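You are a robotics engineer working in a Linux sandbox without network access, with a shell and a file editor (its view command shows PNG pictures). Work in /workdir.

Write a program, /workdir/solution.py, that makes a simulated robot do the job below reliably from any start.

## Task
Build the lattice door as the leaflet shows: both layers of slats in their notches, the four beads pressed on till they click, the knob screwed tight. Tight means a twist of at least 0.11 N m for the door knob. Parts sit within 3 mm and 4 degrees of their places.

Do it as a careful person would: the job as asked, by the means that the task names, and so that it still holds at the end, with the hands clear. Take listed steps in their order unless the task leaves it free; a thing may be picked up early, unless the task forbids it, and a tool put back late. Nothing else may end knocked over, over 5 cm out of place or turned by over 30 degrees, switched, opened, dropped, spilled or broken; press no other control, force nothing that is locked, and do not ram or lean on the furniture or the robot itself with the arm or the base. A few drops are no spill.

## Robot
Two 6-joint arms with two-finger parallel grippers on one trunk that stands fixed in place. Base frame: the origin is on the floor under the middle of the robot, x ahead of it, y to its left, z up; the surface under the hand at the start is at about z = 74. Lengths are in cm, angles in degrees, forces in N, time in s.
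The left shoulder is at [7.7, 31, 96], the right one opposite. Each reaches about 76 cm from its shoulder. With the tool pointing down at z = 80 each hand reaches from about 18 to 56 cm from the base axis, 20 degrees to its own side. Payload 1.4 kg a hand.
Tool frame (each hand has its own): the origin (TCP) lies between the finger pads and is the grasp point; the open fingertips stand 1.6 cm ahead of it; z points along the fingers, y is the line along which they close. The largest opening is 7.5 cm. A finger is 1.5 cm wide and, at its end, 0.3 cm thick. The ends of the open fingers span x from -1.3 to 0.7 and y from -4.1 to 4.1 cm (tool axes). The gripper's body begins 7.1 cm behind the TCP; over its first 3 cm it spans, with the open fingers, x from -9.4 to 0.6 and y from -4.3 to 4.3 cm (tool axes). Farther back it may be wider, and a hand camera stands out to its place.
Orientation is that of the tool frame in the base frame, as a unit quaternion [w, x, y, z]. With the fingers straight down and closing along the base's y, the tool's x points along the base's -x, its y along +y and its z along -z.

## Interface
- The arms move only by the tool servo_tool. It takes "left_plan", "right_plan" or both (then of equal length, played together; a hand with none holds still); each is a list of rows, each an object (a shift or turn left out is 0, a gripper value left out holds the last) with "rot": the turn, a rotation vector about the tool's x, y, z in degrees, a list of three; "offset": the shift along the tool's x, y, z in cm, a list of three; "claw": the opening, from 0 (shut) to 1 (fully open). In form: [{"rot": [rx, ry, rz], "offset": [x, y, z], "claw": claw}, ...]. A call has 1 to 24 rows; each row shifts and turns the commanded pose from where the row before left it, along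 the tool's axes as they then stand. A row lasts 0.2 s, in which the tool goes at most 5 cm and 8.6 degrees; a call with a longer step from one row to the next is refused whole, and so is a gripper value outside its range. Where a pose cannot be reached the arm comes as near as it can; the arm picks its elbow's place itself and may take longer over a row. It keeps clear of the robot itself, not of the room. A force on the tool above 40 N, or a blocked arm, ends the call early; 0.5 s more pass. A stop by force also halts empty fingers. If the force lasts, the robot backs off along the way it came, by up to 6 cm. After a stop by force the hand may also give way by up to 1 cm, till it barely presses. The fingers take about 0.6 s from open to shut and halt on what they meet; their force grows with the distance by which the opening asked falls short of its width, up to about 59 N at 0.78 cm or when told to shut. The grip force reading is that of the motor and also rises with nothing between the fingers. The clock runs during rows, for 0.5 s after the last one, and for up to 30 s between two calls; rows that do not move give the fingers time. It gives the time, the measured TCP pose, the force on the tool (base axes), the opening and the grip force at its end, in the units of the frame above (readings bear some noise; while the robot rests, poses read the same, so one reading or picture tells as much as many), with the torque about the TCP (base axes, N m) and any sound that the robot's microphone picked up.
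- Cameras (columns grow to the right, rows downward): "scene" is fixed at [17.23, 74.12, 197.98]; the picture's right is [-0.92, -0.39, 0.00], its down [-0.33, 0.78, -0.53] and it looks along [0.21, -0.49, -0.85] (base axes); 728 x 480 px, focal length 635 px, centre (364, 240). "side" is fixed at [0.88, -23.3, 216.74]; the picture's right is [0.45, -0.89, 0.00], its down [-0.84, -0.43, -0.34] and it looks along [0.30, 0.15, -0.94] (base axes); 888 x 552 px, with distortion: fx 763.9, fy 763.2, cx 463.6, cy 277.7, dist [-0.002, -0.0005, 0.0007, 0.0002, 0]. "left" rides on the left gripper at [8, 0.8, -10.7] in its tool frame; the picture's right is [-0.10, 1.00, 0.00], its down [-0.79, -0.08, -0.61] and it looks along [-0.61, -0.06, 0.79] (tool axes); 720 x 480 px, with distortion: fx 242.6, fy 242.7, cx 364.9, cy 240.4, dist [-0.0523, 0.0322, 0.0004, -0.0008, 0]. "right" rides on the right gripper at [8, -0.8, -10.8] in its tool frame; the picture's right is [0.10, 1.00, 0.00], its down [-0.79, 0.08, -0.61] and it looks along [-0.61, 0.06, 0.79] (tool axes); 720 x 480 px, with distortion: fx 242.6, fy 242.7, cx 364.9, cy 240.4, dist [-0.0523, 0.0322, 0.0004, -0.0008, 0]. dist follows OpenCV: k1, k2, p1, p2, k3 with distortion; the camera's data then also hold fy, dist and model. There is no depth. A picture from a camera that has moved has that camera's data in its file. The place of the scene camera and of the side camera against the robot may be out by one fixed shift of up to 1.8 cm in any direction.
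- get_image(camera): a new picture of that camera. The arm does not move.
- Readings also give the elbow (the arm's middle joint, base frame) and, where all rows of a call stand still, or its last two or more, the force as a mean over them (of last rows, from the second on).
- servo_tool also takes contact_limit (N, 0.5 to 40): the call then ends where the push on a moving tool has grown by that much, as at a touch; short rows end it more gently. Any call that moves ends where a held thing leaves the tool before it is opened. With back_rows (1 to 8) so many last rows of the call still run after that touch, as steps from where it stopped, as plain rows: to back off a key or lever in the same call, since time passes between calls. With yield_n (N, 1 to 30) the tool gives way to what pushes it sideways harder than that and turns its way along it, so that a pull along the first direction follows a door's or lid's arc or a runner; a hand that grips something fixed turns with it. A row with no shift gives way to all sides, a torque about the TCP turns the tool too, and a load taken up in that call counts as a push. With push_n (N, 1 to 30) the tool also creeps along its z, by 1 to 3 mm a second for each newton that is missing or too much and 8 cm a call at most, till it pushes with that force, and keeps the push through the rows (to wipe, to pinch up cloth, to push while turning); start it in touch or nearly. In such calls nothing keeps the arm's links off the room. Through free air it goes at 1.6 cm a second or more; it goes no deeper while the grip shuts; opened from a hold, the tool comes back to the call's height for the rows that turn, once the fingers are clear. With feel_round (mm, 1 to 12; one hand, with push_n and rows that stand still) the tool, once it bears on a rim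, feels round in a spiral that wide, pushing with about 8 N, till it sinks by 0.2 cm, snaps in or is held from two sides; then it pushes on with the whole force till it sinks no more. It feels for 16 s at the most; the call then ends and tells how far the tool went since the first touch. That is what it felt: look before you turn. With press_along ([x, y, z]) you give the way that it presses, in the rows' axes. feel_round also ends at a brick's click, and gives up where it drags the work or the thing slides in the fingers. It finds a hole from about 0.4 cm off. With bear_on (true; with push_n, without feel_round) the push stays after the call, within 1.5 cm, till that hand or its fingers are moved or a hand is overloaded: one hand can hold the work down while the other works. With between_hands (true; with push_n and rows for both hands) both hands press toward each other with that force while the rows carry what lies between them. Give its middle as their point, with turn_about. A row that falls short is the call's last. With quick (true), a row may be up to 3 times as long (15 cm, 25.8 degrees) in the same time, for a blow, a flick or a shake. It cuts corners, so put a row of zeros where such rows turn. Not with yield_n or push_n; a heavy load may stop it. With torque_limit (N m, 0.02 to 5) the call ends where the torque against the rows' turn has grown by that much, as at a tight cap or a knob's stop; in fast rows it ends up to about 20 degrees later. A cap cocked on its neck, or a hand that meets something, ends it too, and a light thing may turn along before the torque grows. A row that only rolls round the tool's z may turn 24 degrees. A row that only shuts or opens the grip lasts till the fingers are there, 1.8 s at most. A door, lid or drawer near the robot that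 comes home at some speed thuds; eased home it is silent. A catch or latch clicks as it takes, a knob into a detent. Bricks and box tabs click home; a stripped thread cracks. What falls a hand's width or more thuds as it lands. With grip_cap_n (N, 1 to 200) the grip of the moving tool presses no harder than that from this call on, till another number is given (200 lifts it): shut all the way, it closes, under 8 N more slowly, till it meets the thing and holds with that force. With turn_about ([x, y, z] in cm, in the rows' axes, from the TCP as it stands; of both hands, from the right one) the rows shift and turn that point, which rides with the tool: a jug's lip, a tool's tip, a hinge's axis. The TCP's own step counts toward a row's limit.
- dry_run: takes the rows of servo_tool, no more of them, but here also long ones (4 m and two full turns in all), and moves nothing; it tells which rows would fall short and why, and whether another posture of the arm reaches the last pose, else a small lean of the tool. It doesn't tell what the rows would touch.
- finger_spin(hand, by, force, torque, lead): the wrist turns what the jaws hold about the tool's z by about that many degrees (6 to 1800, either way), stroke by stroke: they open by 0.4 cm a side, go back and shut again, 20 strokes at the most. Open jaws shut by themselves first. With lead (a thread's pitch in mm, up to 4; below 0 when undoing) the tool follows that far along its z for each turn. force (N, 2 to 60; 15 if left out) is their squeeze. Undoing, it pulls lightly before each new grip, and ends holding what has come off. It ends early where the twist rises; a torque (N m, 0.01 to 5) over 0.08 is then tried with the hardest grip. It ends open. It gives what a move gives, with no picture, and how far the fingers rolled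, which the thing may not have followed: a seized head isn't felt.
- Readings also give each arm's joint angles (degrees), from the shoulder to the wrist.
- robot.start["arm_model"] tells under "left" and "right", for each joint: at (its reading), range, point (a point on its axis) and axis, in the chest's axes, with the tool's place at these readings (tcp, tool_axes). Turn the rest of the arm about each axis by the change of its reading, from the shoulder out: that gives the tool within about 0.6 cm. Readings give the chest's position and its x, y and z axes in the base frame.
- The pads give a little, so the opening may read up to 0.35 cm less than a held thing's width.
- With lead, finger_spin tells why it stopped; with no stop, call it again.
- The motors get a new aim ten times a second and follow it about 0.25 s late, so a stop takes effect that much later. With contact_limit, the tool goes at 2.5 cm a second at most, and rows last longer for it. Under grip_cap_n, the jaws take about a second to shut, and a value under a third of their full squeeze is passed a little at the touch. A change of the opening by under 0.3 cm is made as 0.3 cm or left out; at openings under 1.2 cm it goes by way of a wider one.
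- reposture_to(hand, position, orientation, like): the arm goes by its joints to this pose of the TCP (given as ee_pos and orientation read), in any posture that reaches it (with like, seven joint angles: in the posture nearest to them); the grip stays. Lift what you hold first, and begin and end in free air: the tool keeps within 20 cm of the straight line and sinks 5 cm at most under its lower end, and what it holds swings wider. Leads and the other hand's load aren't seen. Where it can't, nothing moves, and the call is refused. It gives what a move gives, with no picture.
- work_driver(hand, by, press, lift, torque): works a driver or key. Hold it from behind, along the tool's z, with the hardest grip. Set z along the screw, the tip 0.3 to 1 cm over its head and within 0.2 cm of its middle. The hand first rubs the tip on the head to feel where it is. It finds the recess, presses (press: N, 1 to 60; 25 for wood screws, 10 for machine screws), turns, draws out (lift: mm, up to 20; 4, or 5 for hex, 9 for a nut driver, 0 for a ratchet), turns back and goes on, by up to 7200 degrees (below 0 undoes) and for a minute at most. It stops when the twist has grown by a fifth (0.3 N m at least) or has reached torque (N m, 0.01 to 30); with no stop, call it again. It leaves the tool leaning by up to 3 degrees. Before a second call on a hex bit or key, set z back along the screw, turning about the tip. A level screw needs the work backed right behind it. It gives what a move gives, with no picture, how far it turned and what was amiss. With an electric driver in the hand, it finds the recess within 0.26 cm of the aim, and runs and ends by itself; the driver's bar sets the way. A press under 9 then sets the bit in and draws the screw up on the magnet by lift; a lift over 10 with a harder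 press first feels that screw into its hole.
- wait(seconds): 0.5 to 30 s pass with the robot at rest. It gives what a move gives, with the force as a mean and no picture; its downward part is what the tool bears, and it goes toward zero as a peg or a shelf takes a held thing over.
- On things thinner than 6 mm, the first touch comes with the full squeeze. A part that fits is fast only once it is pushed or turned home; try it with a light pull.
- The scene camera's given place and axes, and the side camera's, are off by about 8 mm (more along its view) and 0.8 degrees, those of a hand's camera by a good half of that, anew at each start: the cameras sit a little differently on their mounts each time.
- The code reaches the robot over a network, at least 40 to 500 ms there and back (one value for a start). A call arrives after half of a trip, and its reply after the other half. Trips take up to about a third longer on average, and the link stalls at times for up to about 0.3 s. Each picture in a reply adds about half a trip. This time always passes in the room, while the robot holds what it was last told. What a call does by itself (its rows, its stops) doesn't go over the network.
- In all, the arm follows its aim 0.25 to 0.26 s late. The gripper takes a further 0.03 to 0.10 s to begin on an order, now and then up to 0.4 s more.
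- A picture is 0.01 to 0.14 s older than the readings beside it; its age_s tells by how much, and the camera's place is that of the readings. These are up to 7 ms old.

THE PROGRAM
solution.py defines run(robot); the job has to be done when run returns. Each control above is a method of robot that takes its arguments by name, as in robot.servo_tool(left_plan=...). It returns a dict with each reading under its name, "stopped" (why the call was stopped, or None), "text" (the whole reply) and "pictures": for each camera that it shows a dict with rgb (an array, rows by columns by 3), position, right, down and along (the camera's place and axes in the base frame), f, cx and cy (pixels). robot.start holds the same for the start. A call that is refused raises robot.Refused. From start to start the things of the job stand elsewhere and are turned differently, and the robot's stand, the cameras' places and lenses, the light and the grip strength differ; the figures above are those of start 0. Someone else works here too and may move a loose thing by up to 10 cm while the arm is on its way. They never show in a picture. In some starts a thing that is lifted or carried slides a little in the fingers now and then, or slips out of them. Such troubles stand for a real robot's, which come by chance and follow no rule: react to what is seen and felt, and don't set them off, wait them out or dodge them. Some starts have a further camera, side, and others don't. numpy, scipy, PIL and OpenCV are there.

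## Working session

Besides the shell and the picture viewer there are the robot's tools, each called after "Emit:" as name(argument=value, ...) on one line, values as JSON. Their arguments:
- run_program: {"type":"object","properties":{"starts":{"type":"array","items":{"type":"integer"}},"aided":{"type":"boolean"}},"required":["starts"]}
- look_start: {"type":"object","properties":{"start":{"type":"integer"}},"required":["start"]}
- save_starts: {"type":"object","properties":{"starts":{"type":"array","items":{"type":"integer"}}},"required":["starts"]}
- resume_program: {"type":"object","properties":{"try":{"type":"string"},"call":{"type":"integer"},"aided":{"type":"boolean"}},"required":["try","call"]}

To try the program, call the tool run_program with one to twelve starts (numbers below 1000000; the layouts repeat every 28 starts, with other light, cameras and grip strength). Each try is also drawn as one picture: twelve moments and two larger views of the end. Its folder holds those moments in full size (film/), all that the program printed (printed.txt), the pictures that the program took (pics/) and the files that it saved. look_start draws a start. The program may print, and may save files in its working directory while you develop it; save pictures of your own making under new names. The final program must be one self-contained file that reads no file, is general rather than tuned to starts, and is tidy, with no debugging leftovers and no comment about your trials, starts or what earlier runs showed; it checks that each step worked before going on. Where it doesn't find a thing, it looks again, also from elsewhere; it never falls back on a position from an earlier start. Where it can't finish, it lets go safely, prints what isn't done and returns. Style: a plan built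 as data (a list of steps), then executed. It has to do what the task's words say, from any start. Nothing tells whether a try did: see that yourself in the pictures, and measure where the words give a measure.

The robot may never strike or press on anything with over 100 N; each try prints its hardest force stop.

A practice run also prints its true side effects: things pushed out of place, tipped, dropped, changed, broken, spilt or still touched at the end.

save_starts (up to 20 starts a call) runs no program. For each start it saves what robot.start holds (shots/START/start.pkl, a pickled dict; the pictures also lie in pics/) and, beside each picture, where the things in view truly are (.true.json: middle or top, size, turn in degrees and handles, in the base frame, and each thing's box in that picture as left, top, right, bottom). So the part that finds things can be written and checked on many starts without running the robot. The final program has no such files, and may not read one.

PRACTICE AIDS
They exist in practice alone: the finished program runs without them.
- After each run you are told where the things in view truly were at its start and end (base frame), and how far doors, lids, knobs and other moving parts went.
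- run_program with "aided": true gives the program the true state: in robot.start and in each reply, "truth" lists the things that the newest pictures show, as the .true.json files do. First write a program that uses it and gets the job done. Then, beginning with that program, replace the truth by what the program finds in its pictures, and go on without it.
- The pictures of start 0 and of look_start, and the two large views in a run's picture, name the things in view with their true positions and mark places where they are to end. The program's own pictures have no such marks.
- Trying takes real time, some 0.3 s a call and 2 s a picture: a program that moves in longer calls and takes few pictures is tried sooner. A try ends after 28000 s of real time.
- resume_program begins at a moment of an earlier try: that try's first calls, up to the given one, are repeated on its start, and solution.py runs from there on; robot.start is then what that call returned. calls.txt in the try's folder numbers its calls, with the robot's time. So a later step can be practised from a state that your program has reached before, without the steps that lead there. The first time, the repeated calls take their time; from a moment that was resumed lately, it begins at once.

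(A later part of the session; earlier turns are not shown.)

Emit:
run_program(starts=[56,62,43,47,53,40,44,45,46,48,51], aided=true)

```text
start 56: the program ran to its end; ended at 1928 s after 940 calls; force stops 0; side effects: none; picture: runs/032_start56/film.png
truly, at the start (base frame, cm): door frame middle [55.7, -5.9, 75.8], turned -94.0 degrees; long slat middle [52.1, 13.9, 74.4], turned 4.0 degrees; medium slat middle [46.2, 19.6, 74.4], turned -3.0 degrees; medium slat middle [54.2, 26.1, 74.4], turned 1.0 degrees; short slat middle [38.6, 36.2, 74.4], turned 56.0 degrees; short slat middle [77.7, 22.3, 74.4], turned -75.0 degrees; long slat middle [55.8, -25.9, 74.4], turned -2.0 degrees; medium slat middle [56.7, -33.0, 74.4], turned 6.0 degrees; medium slat middle [33.5, -17.5, 74.4], turned 82.0 degrees; short slat middle [42.7, -38.3, 74.4], turned -175.0 degrees; short slat middle [62.6, -38.4, 74.4], turned 5.0 degrees; long bead middle [60.1, 48.3, 74.5], turned -10.0 degrees; short bead middle [53.7, 31.4, 74.5], turned 87.0 degrees; long bead middle [53.0, -43.0, 74.5], turned 0.0 degrees; short bead middle [44.6, -52.4, 74.5], turned -54.0 degrees; door knob middle [36.7, 0.7, 75.2], turned -68.0 degrees
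truly, at the end (base frame, cm): door frame middle [44.3, -4.4, 75.8], turned -95.0 degrees; long slat middle [44.3, -4.1, 75.2], turned -50.0 degrees; medium slat middle [41.3, -6.7, 75.2], turned -50.0 degrees; medium slat middle [47.4, -1.5, 75.2], turned -50.0 degrees; short slat middle [50.5, 1.1, 75.2], turned -50.0 degrees; short slat middle [39.2, 2.0, 76.1], turned 40.0 degrees; long slat middle [44.3, -4.1, 76.1], turned 40.0 degrees; medium slat middle [46.9, -7.2, 76.1], turned 40.0 degrees; medium slat middle [41.7, -1.0, 76.1], turned -140.0 degrees; short slat middle [38.1, -9.2, 75.2], turned 130.0 degrees; short slat middle [49.4, -10.3, 76.1], turned 40.0 degrees; long bead middle [34.4, -3.2, 77.1], turned -95.0 degrees; short bead middle [45.2, 5.8, 77.1], turned 85.0 degrees; long bead middle [54.3, -5.0, 77.1], turned 85.0 degrees; short bead middle [43.4, -14.1, 77.1], turned -95.0 degrees; door knob middle [45.5, 8.6, 78.3], turned 1.0 degrees
bring the frame within reach: the medium slat has slid in the fingers
lay one upper medium slat: the fingers missed the medium slat
press on one long bead: the long bead has slid in the fingers
screw the knob tight: stopped in row 9 (left hand): the held thing left the tool; the commanded pose is now the measured one
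The lattice door is built.

start 62: the program ran to its end; ended at 1378 s after 789 calls; force stops 0; side effects: none; picture: runs/032_start62/film.png
truly, at the start (base frame, cm): door frame middle [54.1, -10.5, 75.8], turned -90.0 degrees; long slat middle [37.1, 40.9, 74.4], turned 87.0 degrees; medium slat middle [73.4, 20.4, 74.4], turned 97.0 degrees; medium slat middle [44.1, 18.3, 74.4], turned -1.0 degrees; short slat middle [47.8, 42.8, 74.4], turned 27.0 degrees; short slat middle [63.4, 23.6, 74.4], turned -7.0 degrees; long slat middle [57.1, -29.3, 74.4], turned 0.0 degrees; medium slat middle [50.5, -33.7, 74.4], turned -4.0 degrees; medium slat middle [55.0, -40.4, 74.4], turned -2.0 degrees; short slat middle [34.1, -25.3, 74.4], turned 79.0 degrees; short slat middle [53.7, -49.6, 74.4], turned 63.0 degrees; long bead middle [53.0, 28.0, 74.5], turned 0.0 degrees; short bead middle [63.4, 34.6, 74.5], turned -85.0 degrees; long bead middle [40.1, -55.1, 74.5], turned 61.0 degrees; short bead middle [67.6, -55.0, 74.5], turned -117.0 degrees; door knob middle [46.2, 9.8, 75.2], turned 100.0 degrees
truly, at the end (base frame, cm): door frame middle [44.4, -9.5, 75.8], turned -92.0 degrees; long slat middle [44.5, -9.2, 75.2], turned -47.0 degrees; medium slat middle [41.6, -6.3, 76.1], turned -137.0 degrees; medium slat middle [47.3, -6.5, 75.2], turned -47.0 degrees; short slat middle [39.0, -3.3, 76.1], turned -137.0 degrees; short slat middle [50.3, -3.8, 75.2], turned -47.0 degrees; long slat middle [44.4, -9.2, 76.1], turned 43.0 degrees; medium slat middle [41.4, -11.9, 75.2], turned -47.0 degrees; medium slat middle [47.1, -12.1, 76.1], turned 43.0 degrees; short slat middle [38.5, -14.6, 75.2], turned -47.0 degrees; short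 slat middle [49.8, -15.1, 76.1], turned -137.0 degrees; long bead middle [34.4, -8.8, 77.1], turned -92.0 degrees; short bead middle [44.8, 0.8, 77.1], turned -92.0 degrees; long bead middle [54.4, -9.6, 77.1], turned -92.0 degrees; short bead middle [44.0, -19.2, 77.1], turned -92.0 degrees; door knob middle [44.9, 3.6, 78.3], turned 18.0 degrees
lay one lower long slat: the long slat has slid in the fingers
lay one upper short slat: the short slat has slid in the fingers
The lattice door is built.

start 43: the program ran to its end; ended at 1255 s after 738 calls; force stops 0; side effects: none; picture: runs/032_start43/film.png
truly, at the start (base frame, cm): door frame middle [34.3, 0.2, 75.8], turned -89.0 degrees; long slat middle [38.8, 17.6, 74.4], turned 1.0 degrees; medium slat middle [41.4, 24.3, 74.4], turned -1.0 degrees; medium slat middle [39.0, 28.5, 74.4], turned 0.0 degrees; short slat middle [22.9, 31.7, 74.4], turned 97.0 degrees; short slat middle [59.2, 32.2, 74.4], turned 173.0 degrees; long slat middle [30.2, -19.1, 74.4], turned -178.0 degrees; medium slat middle [36.4, -23.7, 74.4], turned 4.0 degrees; medium slat middle [34.1, -28.6, 74.4], turned -2.0 degrees; short slat middle [56.7, -50.8, 74.4], turned -27.0 degrees; short slat middle [52.4, -30.0, 74.4], turned 12.0 degrees; long bead middle [41.1, 39.3, 74.5], turned 177.0 degrees; short bead middle [33.2, 54.2, 74.5], turned 141.0 degrees; long bead middle [36.2, -38.3, 74.5], turned 0.0 degrees; short bead middle [43.4, -43.0, 74.5], turned -88.0 degrees; door knob middle [21.8, 43.4, 75.2], turned 179.0 degrees
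truly, at the end (base frame, cm): door frame middle [38.0, 0.4, 75.8], turned -88.0 degrees; long slat middle [37.9, 0.7, 76.1], turned 47.0 degrees; medium slat middle [40.7, 3.7, 75.2], turned -44.0 degrees; medium slat middle [35.2, -2.1, 75.2], turned -43.0 degrees; short slat middle [43.8, -4.7, 76.1], turned 47.0 degrees; short slat middle [43.4, 6.6, 75.2], turned 136.0 degrees; long slat middle [38.0, 0.7, 75.2], turned -43.0 degrees; medium slat middle [40.9, -2.1, 76.1], turned 46.0 degrees; medium slat middle [35.1, 3.5, 76.1], turned 46.0 degrees; short slat middle [32.1, 6.1, 76.1], turned 47.0 degrees; short slat middle [32.4, -5.1, 75.2], turned -43.0 degrees; long bead middle [47.9, 1.0, 77.1], turned 92.0 degrees; short bead middle [37.7, 10.7, 77.1], turned 91.0 degrees; long bead middle [27.9, 0.4, 77.1], turned 92.0 degrees; short bead middle [38.2, -9.3, 77.1], turned -89.0 degrees; door knob middle [37.6, 13.5, 78.3], turned -36.0 degrees
screw the knob tight: stopped in row 6 (left hand): the held thing left the tool; the commanded pose is now the measured one
The lattice door is built.

start 47: the program ran to its end; ended at 1597 s after 833 calls; force stops 0; side effects: none; picture: runs/032_start47/film.png
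truly, at the start (base frame, cm): door frame middle [46.3, -8.8, 75.8], turned -179.0 degrees; long slat middle [50.1, 12.5, 74.4], turned -5.0 degrees; medium slat middle [28.8, 3.7, 74.4], turned 90.0 degrees; medium slat middle [52.9, 18.4, 74.4], turned -3.0 degrees; short slat middle [30.7, 25.9, 74.4], turned 119.0 degrees; short slat middle [65.8, 23.7, 74.4], turned 0.0 degrees; long slat middle [45.9, -28.3, 74.4], turned 6.0 degrees; medium slat middle [48.8, -34.2, 74.4], turned 5.0 degrees; medium slat middle [66.7, -41.6, 74.4], turned 10.0 degrees; short slat middle [47.4, -40.8, 74.4], turned 0.0 degrees; short slat middle [65.9, -59.4, 74.4], turned 1.0 degrees; long bead middle [48.0, 28.0, 74.5], turned 0.0 degrees; short bead middle [61.4, 38.7, 74.5], turned 80.0 degrees; long bead middle [48.0, -48.0, 74.5], turned 0.0 degrees; short bead middle [50.3, -52.4, 74.5], turned -87.0 degrees; door knob middle [43.4, 23.7, 75.2], turned 173.0 degrees
truly, at the end (base frame, cm): door frame middle [36.6, -21.2, 75.8], turned 180.0 degrees; long slat middle [36.9, -21.2, 76.1], turned -45.0 degrees; medium slat middle [34.1, -18.4, 75.2], turned 45.0 degrees; medium slat middle [39.8, -18.4, 76.1], turned -45.0 degrees; short slat middle [31.3, -15.5, 75.2], turned 44.0 degrees; short slat middle [42.6, -15.6, 76.1], turned -45.0 degrees; long slat middle [36.9, -21.2, 75.2], turned 45.0 degrees; medium slat middle [39.7, -24.1, 75.2], turned 45.0 degrees; medium slat middle [34.1, -24.0, 76.1], turned -45.0 degrees; short slat middle [42.6, -26.9, 75.2], turned 45.0 degrees; short slat middle [31.3, -26.8, 76.1], turned -45.0 degrees; long bead middle [37.0, -11.2, 77.1], turned -1.0 degrees; short bead middle [26.9, -21.2, 77.1], turned 0.0 degrees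; long bead middle [36.9, -31.2, 77.1], turned 0.0 degrees; short bead middle [46.9, -21.3, 77.1], turned 0.0 degrees; door knob middle [49.7, -21.3, 78.3], turned -4.0 degrees
lay one lower short slat: the short slat has slid in the fingers
press on one long bead: the long bead has slid in the fingers
The lattice door is built.

start 53: the program ran to its end; ended at 1497 s after 855 calls; force stops 0; side effects: none; picture: runs/032_start53/film.png
truly, at the start (base frame, cm): door frame middle [56.5, 6.1, 75.8], turned -94.0 degrees; long slat middle [55.4, 24.8, 74.4], turned -2.0 degrees; medium slat middle [52.1, 29.1, 74.4], turned -2.0 degrees; medium slat middle [52.3, 34.1, 74.4], turned -1.0 degrees; short slat middle [48.9, 39.7, 74.4], turned 5.0 degrees; short slat middle [67.6, 41.9, 74.4], turned -90.0 degrees; long slat middle [50.8, -13.5, 74.4], turned 5.0 degrees; medium slat middle [52.2, -18.6, 74.4], turned -1.0 degrees; medium slat middle [50.0, -23.1, 74.4], turned 2.0 degrees; short slat middle [37.3, 5.7, 74.4], turned -101.0 degrees; short slat middle [69.0, -17.4, 74.4], turned -84.0 degrees; long bead middle [49.8, 45.8, 74.5], turned -171.0 degrees; short bead middle [56.4, 61.3, 74.5], turned 75.0 degrees; long bead middle [46.6, -39.8, 74.5], turned 94.0 degrees; short bead middle [61.2, -39.6, 74.5], turned -134.0 degrees; door knob middle [34.1, 33.3, 75.2], turned 136.0 degrees
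truly, at the end (base frame, cm): door frame middle [44.9, 6.0, 75.8], turned -94.0 degrees; long slat middle [44.9, 6.3, 75.2], turned -49.0 degrees; medium slat middle [47.9, 9.0, 75.2], turned -49.0 degrees; medium slat middle [41.9, 3.7, 75.2], turned -49.0 degrees; short slat middle [51.0, 11.6, 75.2], turned -49.0 degrees; short slat middle [39.7, 12.3, 76.1], turned 41.0 degrees; long slat middle [44.9, 6.3, 76.1], turned 41.0 degrees; medium slat middle [47.5, 3.3, 76.1], turned 41.0 degrees; medium slat middle [42.3, 9.4, 76.1], turned 41.0 degrees; short slat middle [38.8, 1.1, 75.2], turned -49.0 degrees; short slat middle [50.1, 0.3, 76.1], turned -139.0 degrees; long bead middle [54.9, 5.6, 77.1], turned 86.0 degrees; short bead middle [45.6, 16.3, 77.1], turned 86.0 degrees; long bead middle [34.9, 7.0, 77.1], turned -94.0 degrees; short bead middle [44.2, -3.6, 77.1], turned -94.0 degrees; door knob middle [45.8, 19.1, 78.3], turned 19.0 degrees
lay one lower short slat: the short slat has slid in the fingers
The lattice door is built.

start 40: the program ran to its end; ended at 260 s after 170 calls; force stops 0; side effects: none; picture: runs/032_start40/film.png
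truly, at the start (base frame, cm): door frame middle [46.7, -12.9, 75.8], turned 179.0 degrees; long slat middle [48.0, 4.5, 74.4], turned 0.0 degrees; medium slat middle [47.1, 10.0, 74.4], turned -1.0 degrees; medium slat middle [49.0, 13.5, 74.4], turned 0.0 degrees; short slat middle [39.4, 19.8, 74.4], turned 5.0 degrees; short slat middle [45.1, 40.8, 74.4], turned 127.0 degrees; long slat middle [50.3, -35.0, 74.4], turned -1.0 degrees; medium slat middle [50.0, -39.6, 74.4], turned 2.0 degrees; medium slat middle [49.0, -43.5, 74.4], turned 0.0 degrees; short slat middle [32.3, -49.0, 74.4], turned 101.0 degrees; short slat middle [62.4, -47.4, 74.4], turned -1.0 degrees; long bead middle [60.0, 19.3, 74.5], turned -8.0 degrees; short bead middle [45.5, 27.6, 74.5], turned -110.0 degrees; long bead middle [52.4, -52.5, 74.5], turned 3.0 degrees; short bead middle [47.4, -71.4, 74.5], turned 170.0 degrees; door knob middle [29.1, 8.1, 75.2], turned -114.0 degrees
truly, at the end (base frame, cm): door frame middle [46.7, -12.9, 75.8], turned 179.0 degrees; long slat middle [48.0, 4.5, 74.4], turned 0.0 degrees; medium slat middle [47.1, 10.0, 74.4], turned -1.0 degrees; medium slat middle [49.0, 13.5, 74.4], turned 0.0 degrees; short slat middle [39.4, 19.8, 74.4], turned 5.0 degrees; short slat middle [45.1, 40.8, 74.4], turned 127.0 degrees; long slat middle [50.3, -35.0, 74.4], turned -1.0 degrees; medium slat middle [50.0, -39.6, 74.4], turned 2.0 degrees; medium slat middle [49.0, -43.5, 74.4], turned 0.0 degrees; short slat middle [32.3, -49.0, 74.4], turned 101.0 degrees; short slat middle [62.4, -47.4, 74.4], turned -1.0 degrees; long bead middle [60.0, 19.3, 74.5], turned -8.0 degrees; short bead middle [45.5, 27.6, 74.5], turned -110.0 degrees; long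 bead middle [52.4, -52.5, 74.5], turned 3.0 degrees; short bead middle [47.4, -71.4, 74.5], turned 170.0 degrees; door knob middle [29.1, 8.1, 75.2], turned -114.0 degrees
find the frame and the parts: the door frame has moved
find the frame and the parts: the door frame has moved
find the frame and the parts: the door frame has moved
find the frame and the parts: the door frame has moved
find the frame and the parts: the door frame has moved
find the frame and the parts: the door frame has moved
Not done: find the frame and the parts; bring the frame within reach; lay one lower long slat; lay one lower medium slat; lay one lower medium slat; lay one lower short slat; lay one lower short slat; lay one upper long slat; lay one upper medium slat; lay one upper medium slat; lay one upper short slat; lay one upper short slat; press on one long bead; press on one long bead; press on one short bead; press on one short bead; bring the stud within reach; screw the knob tight

start 44: the program ran to its end; ended at 1412 s after 806 calls; force stops 0; side effects: none; picture: runs/032_start44/film.png
truly, at the start (base frame, cm): door frame middle [44.4, 4.3, 75.8], turned 95.0 degrees; long slat middle [52.3, 23.7, 74.4], turned 4.0 degrees; medium slat middle [59.2, 56.2, 74.4], turned -34.0 degrees; medium slat middle [57.9, 32.8, 74.4], turned 8.0 degrees; short slat middle [39.0, 36.7, 74.4], turned 4.0 degrees; short slat middle [27.6, 44.2, 74.4], turned 98.0 degrees; long slat middle [46.8, -14.0, 74.4], turned 2.0 degrees; medium slat middle [48.2, -18.0, 74.4], turned 0.0 degrees; medium slat middle [63.6, -24.4, 74.4], turned -164.0 degrees; short slat middle [43.2, -23.7, 74.4], turned 12.0 degrees; short slat middle [34.2, -33.2, 74.4], turned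 -41.0 degrees; long bead middle [49.3, 42.8, 74.5], turned -2.0 degrees; short bead middle [72.0, 41.0, 74.5], turned 78.0 degrees; long bead middle [46.6, -47.4, 74.5], turned -25.0 degrees; short bead middle [62.9, -32.8, 74.5], turned -98.0 degrees; door knob middle [37.1, 30.8, 75.2], turned 99.0 degrees
truly, at the end (base frame, cm): door frame middle [41.7, 3.5, 75.8], turned 97.0 degrees; long slat middle [41.7, 3.1, 75.2], turned -38.0 degrees; medium slat middle [38.6, 5.6, 76.1], turned 52.0 degrees; medium slat middle [44.2, 6.3, 75.2], turned -38.0 degrees; short slat middle [46.7, 9.5, 75.2], turned -38.0 degrees; short slat middle [35.5, 8.1, 76.1], turned 52.0 degrees; long slat middle [41.7, 3.1, 76.1], turned 52.0 degrees; medium slat middle [39.3, 0.0, 75.2], turned -38.0 degrees; medium slat middle [44.9, 0.7, 76.1], turned -128.0 degrees; short slat middle [48.0, -1.8, 76.1], turned 52.0 degrees; short slat middle [36.8, -3.2, 75.2], turned -38.0 degrees; long bead middle [51.7, 4.3, 77.1], turned -83.0 degrees; short bead middle [40.6, 13.1, 77.1], turned 97.0 degrees; long bead middle [31.8, 1.9, 77.1], turned 97.0 degrees; short bead middle [43.0, -6.8, 77.1], turned -83.0 degrees; door knob middle [43.3, -9.6, 78.3], turned 58.0 degrees
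lay one upper long slat: the upper long slat does not lie in its notches
lay one upper medium slat: the medium slat has slid in the fingers
lay one upper medium slat: stopped in row 3 (left hand): the held thing left the tool; the commanded pose is now the measured one
The lattice door is built.

start 45: the program ran to its end; ended at 1471 s after 852 calls; force stops 0; side effects: none; picture: runs/032_start45/film.png
truly, at the start (base frame, cm): door frame middle [45.4, 0.7, 75.8], turned -92.0 degrees; long slat middle [42.6, 18.7, 74.4], turned 2.0 degrees; medium slat middle [34.8, 22.7, 74.4], turned 0.0 degrees; medium slat middle [49.9, 27.9, 74.4], turned 3.0 degrees; short slat middle [30.0, 33.5, 74.4], turned -130.0 degrees; short slat middle [48.4, 32.1, 74.4], turned 2.0 degrees; long slat middle [40.8, -18.6, 74.4], turned -4.0 degrees; medium slat middle [55.1, -23.9, 74.4], turned -176.0 degrees; medium slat middle [43.1, -28.8, 74.4], turned -4.0 degrees; short slat middle [28.9, -33.8, 74.4], turned 179.0 degrees; short slat middle [52.9, -46.0, 74.4], turned -36.0 degrees; long bead middle [56.9, 38.0, 74.5], turned 6.0 degrees; short bead middle [42.1, 47.7, 74.5], turned 114.0 degrees; long bead middle [67.9, -35.3, 74.5], turned -1.0 degrees; short bead middle [36.7, -39.0, 74.5], turned -85.0 degrees; door knob middle [43.8, 56.7, 75.2], turned 169.0 degrees
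truly, at the end (base frame, cm): door frame middle [54.6, 8.9, 75.8], turned -24.0 degrees; long slat middle [54.3, 9.0, 75.2], turned 21.0 degrees; medium slat middle [50.5, 7.5, 76.1], turned 111.0 degrees; medium slat middle [52.8, 12.8, 75.2], turned 21.0 degrees; short slat middle [46.8, 6.2, 76.1], turned -69.0 degrees; short slat middle [51.4, 16.5, 75.2], turned 21.0 degrees; long slat middle [54.2, 9.0, 76.1], turned 111.0 degrees; medium slat middle [58.0, 10.4, 76.1], turned -69.0 degrees; medium slat middle [55.7, 5.3, 75.2], turned 21.0 degrees; short slat middle [57.1, 1.5, 75.2], turned -159.0 degrees; short slat middle [61.7, 11.9, 76.1], turned 111.0 degrees; long bead middle [50.2, -0.1, 77.1], turned -23.0 degrees; short bead middle [45.2, 13.1, 77.1], turned 156.0 degrees; long bead middle [58.3, 18.2, 77.1], turned 156.0 degrees; short bead middle [63.4, 5.0, 77.1], turned -24.0 degrees; door knob middle [42.6, 14.2, 78.3], turned 87.0 degrees
lay one upper medium slat: the medium slat has slid in the fingers
screw the knob tight: stopped in row 12 (left hand): the held thing left the tool; the commanded pose is now the measured one
screw the knob tight: the door frame is not where it was
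screw the knob tight: the door frame is not where it was
screw the knob tight: the door frame is not where it was
screw the knob tight: the door frame is not where it was
screw the knob tight: the door frame is not where it was
Not done: screw the knob tight

start 46: the program ran to its end; ended at 1246 s after 681 calls; force stops 0; side effects: none; picture: runs/032_start46/film.png
truly, at the start (base frame, cm): door frame middle [50.1, -13.8, 75.8], turned -92.0 degrees; long slat middle [51.5, 41.3, 74.4], turned -173.0 degrees; medium slat middle [43.7, 7.6, 74.4], turned -14.0 degrees; medium slat middle [45.5, 14.0, 74.4], turned -3.0 degrees; short slat middle [36.1, 33.4, 74.4], turned -22.0 degrees; short slat middle [56.0, 18.0, 74.4], turned 0.0 degrees; long slat middle [49.6, -33.9, 74.4], turned 3.0 degrees; medium slat middle [46.0, -39.0, 74.4], turned 0.0 degrees; medium slat middle [54.1, -42.5, 74.4], turned -180.0 degrees; short slat middle [38.4, -48.6, 74.4], turned -21.0 degrees; short slat middle [62.9, -47.5, 74.4], turned 7.0 degrees; long bead middle [51.3, 22.5, 74.5], turned 1.0 degrees; short bead middle [55.9, 32.3, 74.5], turned 90.0 degrees; long bead middle [56.8, -62.1, 74.5], turned 5.0 degrees; short bead middle [42.1, -55.7, 74.5], turned 88.0 degrees; door knob middle [30.0, 24.9, 75.2], turned -166.0 degrees
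truly, at the end (base frame, cm): door frame middle [42.1, -12.8, 75.8], turned -92.0 degrees; long slat middle [42.2, -12.4, 75.2], turned 133.0 degrees; medium slat middle [44.9, -15.4, 76.1], turned 43.0 degrees; medium slat middle [39.2, -15.2, 75.2], turned -47.0 degrees; short slat middle [36.6, -6.6, 76.1], turned 43.0 degrees; short slat middle [48.0, -7.0, 75.2], turned -47.0 degrees; long slat middle [42.1, -12.5, 76.1], turned 43.0 degrees; medium slat middle [45.0, -9.7, 75.2], turned -47.0 degrees; medium slat middle [39.4, -9.6, 76.1], turned -137.0 degrees; short slat middle [36.3, -17.9, 75.2], turned -47.0 degrees; short slat middle [47.6, -18.3, 76.1], turned 43.0 degrees; long bead middle [32.2, -12.1, 77.1], turned -92.0 degrees; short bead middle [42.5, -2.5, 77.1], turned 88.0 degrees; long bead middle [52.2, -12.8, 77.1], turned 88.0 degrees; short bead middle [41.8, -22.4, 77.1], turned 88.0 degrees; door knob middle [42.6, 0.3, 78.3], turned -141.0 degrees
press on one long bead: the long bead is not where it was
The lattice door is built.

start 48: the program ran to its end; ended at 1435 s after 766 calls; force stops 0; side effects: none; picture: runs/032_start48/film.png
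truly, at the start (base frame, cm): door frame middle [48.0, -10.9, 75.8], turned -90.0 degrees; long slat middle [37.8, 9.9, 74.4], turned 178.0 degrees; medium slat middle [43.1, 14.3, 74.4], turned 1.0 degrees; medium slat middle [43.2, 19.1, 74.4], turned 2.0 degrees; short slat middle [29.1, 19.5, 74.4], turned -88.0 degrees; short slat middle [52.4, 23.9, 74.4], turned 2.0 degrees; long slat middle [53.7, -29.7, 74.4], turned -178.0 degrees; medium slat middle [43.4, -34.2, 74.4], turned -3.0 degrees; medium slat middle [44.6, -39.7, 74.4], turned -4.0 degrees; short slat middle [46.9, -57.2, 74.4], turned -85.0 degrees; short slat middle [51.5, -44.7, 74.4], turned 178.0 degrees; long bead middle [44.6, 28.7, 74.5], turned -1.0 degrees; short bead middle [46.6, 35.3, 74.5], turned -80.0 degrees; long bead middle [36.2, -54.6, 74.5], turned -96.0 degrees; short bead middle [26.4, -38.9, 74.5], turned 6.0 degrees; door knob middle [68.2, 23.0, 75.2], turned 173.0 degrees
truly, at the end (base frame, cm): door frame middle [42.1, -10.1, 75.8], turned -92.0 degrees; long slat middle [42.1, -9.8, 76.1], turned -137.0 degrees; medium slat middle [39.1, -12.5, 75.2], turned -47.0 degrees; medium slat middle [45.0, -6.9, 75.2], turned -47.0 degrees; short slat middle [36.5, -3.9, 76.1], turned 43.0 degrees; short slat middle [47.9, -4.2, 75.2], turned -47.0 degrees; long slat middle [42.1, -9.8, 75.2], turned 134.0 degrees; medium slat middle [44.8, -12.7, 76.1], turned 43.0 degrees; medium slat middle [39.3, -6.9, 76.1], turned 43.0 degrees; short slat middle [47.6, -15.6, 76.1], turned 44.0 degrees; short slat middle [36.2, -15.2, 75.2], turned 134.0 degrees; long bead middle [32.1, -9.5, 77.1], turned -92.0 degrees; short bead middle [42.4, 0.3, 77.1], turned -91.0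 degrees; long bead middle [52.1, -10.0, 77.1], turned 88.0 degrees; short bead middle [41.8, -19.7, 77.1], turned 89.0 degrees; door knob middle [42.4, 3.1, 78.3], turned -140.0 degrees
lay one upper long slat: the long slat has slid in the fingers
lay one upper medium slat: the medium slat has slid in the fingers
The lattice door is built.

start 51: the program ran to its end; ended at 1536 s after 702 calls; force stops 0; side effects: none; picture: runs/032_start51/film.png
truly, at the start (base frame, cm): door frame middle [46.4, -11.6, 75.8], turned -92.0 degrees; long slat middle [40.8, 9.8, 74.4], turned 1.0 degrees; medium slat middle [41.0, 14.0, 74.4], turned 0.0 degrees; medium slat middle [45.8, 6.3, 74.4], turned 179.0 degrees; short slat middle [30.2, 21.7, 74.4], turned 8.0 degrees; short slat middle [53.2, 20.5, 74.4], turned -20.0 degrees; long slat middle [41.6, -29.4, 74.4], turned -1.0 degrees; medium slat middle [41.0, -34.0, 74.4], turned 0.0 degrees; medium slat middle [45.9, -38.2, 74.4], turned -179.0 degrees; short slat middle [33.0, -44.8, 74.4], turned 1.0 degrees; short slat middle [49.8, -44.5, 74.4], turned 3.0 degrees; long bead middle [41.1, 28.6, 74.5], turned -6.0 degrees; short bead middle [44.6, 40.9, 74.5], turned -103.0 degrees; long bead middle [43.3, -49.2, 74.5], turned -4.0 degrees; short bead middle [54.0, -63.9, 74.5], turned 44.0 degrees; door knob middle [29.4, 35.8, 75.2], turned 138.0 degrees
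truly, at the end (base frame, cm): door frame middle [42.0, -10.7, 75.8], turned -91.0 degrees; long slat middle [42.0, -10.4, 76.1], turned 44.0 degrees; medium slat middle [44.9, -7.6, 75.2], turned -46.0 degrees; medium slat middle [44.7, -13.3, 76.1], turned -136.0 degrees; short slat middle [36.4, -4.6, 76.1], turned 43.0 degrees; short slat middle [47.8, -4.8, 75.2], turned -47.0 degrees; long slat middle [42.0, -10.3, 75.2], turned -46.0 degrees; medium slat middle [39.2, -7.5, 76.1], turned 44.0 degrees; medium slat middle [39.1, -13.2, 75.2], turned 134.0 degrees; short slat middle [47.6, -16.2, 76.1], turned 44.0 degrees; short slat middle [36.2, -15.9, 75.2], turned -46.0 degrees; long bead middle [32.0, -10.2, 77.1], turned -91.0 degrees; short bead middle [42.2, -0.4, 77.1], turned -92.0 degrees; long bead middle [52.0, -10.6, 77.1], turned 89.0 degrees; short bead middle [41.8, -20.4, 77.1], turned 89.0 degrees; door knob middle [42.3, 2.4, 78.3], turned -101.0 degrees
lay one lower short slat: the short slat has slid in the fingers
The lattice door is built.
```

```bash
cd /workdir; ls; wc -l src/*; cat build.sh; cat tools/lg.sh; cat tools/ed.py
```

```text
__pycache__
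build.sh
exp
pics
runs
shots
solution.py
src
src_old1
src_old2
src_old3
src_old4
start0
tools
v
   61 src/dev.py
  132 src/p0_geometry.py
  127 src/p1_arm.py
  151 src/p2_view.py
  234 src/p3_door.py
  237 src/p4_table.py
  330 src/p5_reach.py
  308 src/p6_job.py
  325 src/p7_steps.py
   39 src/p8_plan.py
 1944 total
#!/bin/sh
# ./build.sh [RUN CP]
cd /workdir; cat src/p0_geometry.py src/dev.py src/p[1-8]*.py > solution.py
[ -n "$1" ] && echo "RESUME=('$1',$2)" >> solution.py
python3 -m py_compile solution.py && wc -l solution.py
#!/bin/sh
# lg.sh RUN FROMPATTERN N [all]
L=runs/$1/log.txt; n=$(grep -n -E "$2" $L | head -1 | cut -d: -f1)
if [ -n "$4" ]; then X='^found|^  |^$|^costs'; else X='^found| lag |^  |^$|^costs|^knobs|^settle'; fi
tail -n +$n $L | grep -v -E "$X" | sed -e 's/Traceback.*//' -e 's/  */ /g' -e 's/\[ /[/g' -e 's/^load fit \(\[[^]]*\]\).*\] \(SLID\)* *=>/load \1 \2=>/' | awk '/^view/{printf "%s ",$2;next}{print}' | cut -c1-190 | head -$3
import glob
def sub(old,new):
    fs=[f for f in glob.glob('/workdir/src/*.py') if old in open(f).read()]
    assert len(fs)==1 and open(fs[0]).read().count(old)==1,(old,fs)
    s=open(fs[0]).read();open(fs[0],'w').write(s.replace(old,new))
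def between(start,end,new):
    fs=[f for f in glob.glob('/workdir/src/*.py') if start in open(f).read()];assert len(fs)==1,(start,fs)
    s=open(fs[0]).read();assert s.count(start)==1,start;i=s.index(start);j=s.index(end,i+1) if end else len(s);open(fs[0],'w').write(s[:i]+new+s[j:])
```

```bash
cd /workdir; ls runs/032_start40; head -c 6000 runs/032_start40/log.txt
```

```text
calls.txt
film
film.png
log.txt
pics
printed.txt
solution.py
views.pkl
right t 2 at [ 27.9  -45.01  95.17] lag [-0.1  -0.01  0.17] [ 0.05  0.05 -0.18] w 7.50 
left t 4 at [27.99 44.95 95.17] lag [-0.01 -0.05  0.17] [-0.25 -0.1   0.65] w 7.50 
view 1 left
left t 6 at [ 41.85  50.01 102.06] lag [-0.15  0.    0.06] [-0.15  0.37  0.17] w 7.50 
view 2 left
left t 10 at [ 42.    23.91 102.09] lag [ 0.   -0.09  0.09] [ 0.23  0.   -0.18] w 7.50 
view 3 left
left t 12 at [28.05 22.08 95.04] lag [0.05 0.08 0.04] [ 0.04 -0.23 -0.2 ] w 7.50 
view 4 left
left t 15 at [28.04  4.   95.04] lag [ 0.04 -0.    0.04] [ 0.15 -0.33 -0.06] w 7.50 
view 5 left
left t 17 at [ 38.01   3.87 100.81] lag [ 0.   -0.13 -0.19] [0.02 0.35 0.09] w 7.50 
view 6 left
door search 0.92 835 [ 46.5  -11.76  72.72] -1.35
sight 0.92 835 misfit 0.00 0.00
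left t 20 at [41.98 -7.42 86.25] lag [-0.04  0.08  0.25] [ 0.04 -0.24 -0.04] w 7.50 
view 7 left
sight 0.94 710 misfit 0.10 0.10
left t 24 at [37.53 -3.41 85.82] lag [-0.01  0.08 -0.18] [-0.24  0.02  0.35] w 7.50 
view 8 left
sight 0.91 643 misfit 0.14 0.19
left t 28 at [37.71 -3.28 87.7 ] lag [ 0.01  0.05 -0.3 ] [0.3  0.55 0.11] w 7.50 
view 9 left
sight 0.89 523 misfit 0.15 0.20
left t 32 at [37.69 -3.32 86.2 ] lag [-0.02  0.    0.2 ] [-0.39 -0.05 -0.1 ] w 7.50 
view 10 left
sight 0.83 663 misfit 0.13 0.21
left t 36 at [37.62 -3.27 87.7 ] lag [-0.1   0.05 -0.29] [0.01 0.59 0.04] w 7.50 
view 11 left
sight 0.83 534 misfit 0.12 0.20
left t 38 at [37.72 -3.25 84.24] lag [-0.    0.06  0.23] [ 0.15 -0.16  0.18] w 7.50 
view 12 left
sight 0.93 555 misfit 0.12 0.17
sight 0.91 317 misfit 0.12 0.18
sight 0.61 278 misfit 0.20 0.74
TROUBLE find the frame and the parts Traceback (most recent call last):
  File "solution.py", line 1925, in carry_out
    step.action(bench)
    ~~~~~~~~~~~^^^^^^^
  File "solution.py", line 1387, in get_bearings
    sight(other, self.door.fit(other, self.door.pose))
    ~~~~~^^^^^^^^^^^^^^^^^^^^^^^^^^^^^^^^^^^^^^^^^^^^^
  File "solution.py", line 1375, in sight
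    raise Trouble("the door frame has moved")
<run_path>.Trouble: the door frame has moved

left t 40 at [37.71 -3.21 84.26] lag [0.02 0.07 0.22] [ 0.15 -0.16  0.18] w 7.50 
left t 41 at [37.71 -3.21 84.26] lag [0.02 0.07 0.22] [ 0.15 -0.16  0.18] w 7.50 
right t 42 at [ 27.93 -44.97  95.15] lag [-0.07  0.03  0.15] [ 0.05  0.05 -0.18] w 7.50 
right t 42 at [ 27.93 -44.97  95.15] lag [-0.07  0.03  0.15] [ 0.05  0.05 -0.18] w 7.50 
left t 47 at [28.15 45.11 95.03] lag [0.15 0.12 0.03] [-0.21 -0.33  0.07] w 7.50 
view 13 left
left t 49 at [ 41.81  49.97 102.11] lag [-0.19 -0.04  0.11] [-0.09  0.02  0.13] w 7.50 
view 14 left
left t 52 at [ 42.32  23.97 102.01] lag [ 0.31 -0.03  0.01] [0.22 0.27 0.17] w 7.50 
view 15 left
left t 55 at [28.09 22.14 95.05] lag [0.09 0.14 0.05] [-0.07 -0.21  0.03] w 7.50 
view 16 left
left t 58 at [28.1   3.98 95.19] lag [ 0.1  -0.02  0.19] [ 0.1  -0.55  0.05] w 7.50 
view 17 left
left t 60 at [ 37.96   3.99 100.81] lag [-0.05 -0.01 -0.19] [0.17 0.56 0.06] w 7.50 
view 18 left
door search 0.92 835 [ 46.44 -11.83  72.75] -1.45
sight 0.92 835 misfit 0.00 0.00
left t 63 at [42.19 -7.56 86.22] lag [ 0.18 -0.05  0.22] [-0.1   0.08 -0.16] w 7.50 
view 19 left
sight 0.94 710 misfit 0.07 0.07
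left t 67 at [37.63 -3.48 85.71] lag [ 0.06 -0.03 -0.28] [-0.59  0.06  0.39] w 7.50 
view 20 left
sight 0.91 645 misfit 0.10 0.12
left t 71 at [37.75 -3.28 87.72] lag [ 0.08  0.08 -0.28] [ 0.21  0.45 -0.17] w 7.50 
view 21 left
sight 0.89 524 misfit 0.10 0.14
left t 75 at [37.71 -3.33 86.14] lag [0.05 0.04 0.14] [-0.46 -0.04 -0.31] w 7.50 
view 22 left
sight 0.85 661 misfit 0.09 0.14
left t 78 at [37.78 -3.28 87.76] lag [ 0.09  0.07 -0.23] [-0.2   0.51  0.47] w 7.50 
view 23 left
sight 0.84 545 misfit 0.09 0.14
left t 81 at [37.75 -3.36 84.16] lag [ 0.04 -0.03  0.16] [ 0.16 -0.    0.14] w 7.50 
view 24 left
sight 0.95 554 misfit 0.09 0.13
sight 0.91 316 misfit 0.09 0.13
sight 0.61 282 misfit 0.24 1.30
TROUBLE find the frame and the parts Traceback (most recent call last):
  File "solution.py", line 1925, in carry_out
    step.action(bench)
    ~~~~~~~~~~~^^^^^^^
  File "solution.py", line 1387, in get_bearings
    sight(other, self.door.fit(other, self.door.pose))
    ~~~~~^^^^^^^^^^^^^^^^^^^^^^^^^^^^^^^^^^^^^^^^^^^^^
  File "solution.py", line 1375, in sight
    raise Trouble("the door frame has moved")
<run_path>.Trouble: the door frame has moved

left t 82 at [37.69 -3.34 84.19] lag [ 0.04 -0.03  0.16] [ 0.16 -0.    0.14] w 7.50 
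left t 83 at [37.69 -3.34 84.19] lag [ 0.04 -0.03  0.16] [ 0.16 -0.    0.14] w 7.50 
right t 84 at [ 27.94 -44.97  95.13] lag [-0.06  0.03  0.13] [ 0.05  0.05 -0.18] w 7.50 
right t 85 at [ 27.94 -44.97  95.13] lag [-0.06  0.03  0.13] [ 0.05  0.05 -0.18] w 7.50 
left t 90 at [28.22 44.93 94.87] lag [ 0.22 -0.06 -0.13] [-0.01 -0.17  0.07] w 7.50 
view 25 left
left t 92 at [ 42.04  49.97 101.97] lag [ 0.04 -0.03 -0.03] [-0.08  0.12  0.25] w 7.50 
view 26 left
left t 95 at [ 42.26  23.96 101.91] lag [ 0.25 -0.04 -0.09] [0.11 0.27 0.2 ] w 7.50 
view 27 left
left t 98 at [28.41 22.06 95.01] lag [0.41 0.06 0.01] [-0.18 -0.2   0.16] w 7.50 
view 28 left
left t 100 at [28.15  4.07 95.05] lag [0.15 0.07 0.05] [ 0.15 -0.32  0.39] w 7.50 
view 29 left
left t 102 at [ 37.98   3.89 100.83] lag [-0.02 -0.11 -0.17] [-0.11  0.26  0.12] w 7.50 
view 30 left
door search 0.93 835 [ 46.46 -11.87  72.76] -1.50
sight 0.93 835 misfit 0.00 0.00
left t 106 at [42.01 -7.35 86.09] lag [0.03 0.18 0.09] [-0.21 -0.32 -0.16] w 7.50 
view 31 left
sight 0.94 705 misfit 0.07 0.07
left t 110 at [37.56 -3.25 85.67] lag [-0.09  0.14 -0.33] [-0.74  0.05  0.5 ] w 7.50 
view 32 left
sight 0.90 642 misfit 0.09 0.11
left t 113 at [37.71 -3.23 87.82] lag [ 0.02  0.12 -0.17] [0.06 0.44 0.06] w 7.50 
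view 33 left
sight 0.87 523 misfit 0.09 0.11
left t 117 at [37.75 -3.27 86.12] lag [0.05 0.07 0.12] [-0.09 -0.03 -0.07] w 7.50 
view 34 left
sight 0.86 659 misfit 0.09 0.11
left t 121 at [37.77 -3.29 87.67] lag [ 0.08  0.06 -0.33] [-0.23  0.39  0.14] w 7.50 
view 35 left
sight 0.84 533
```

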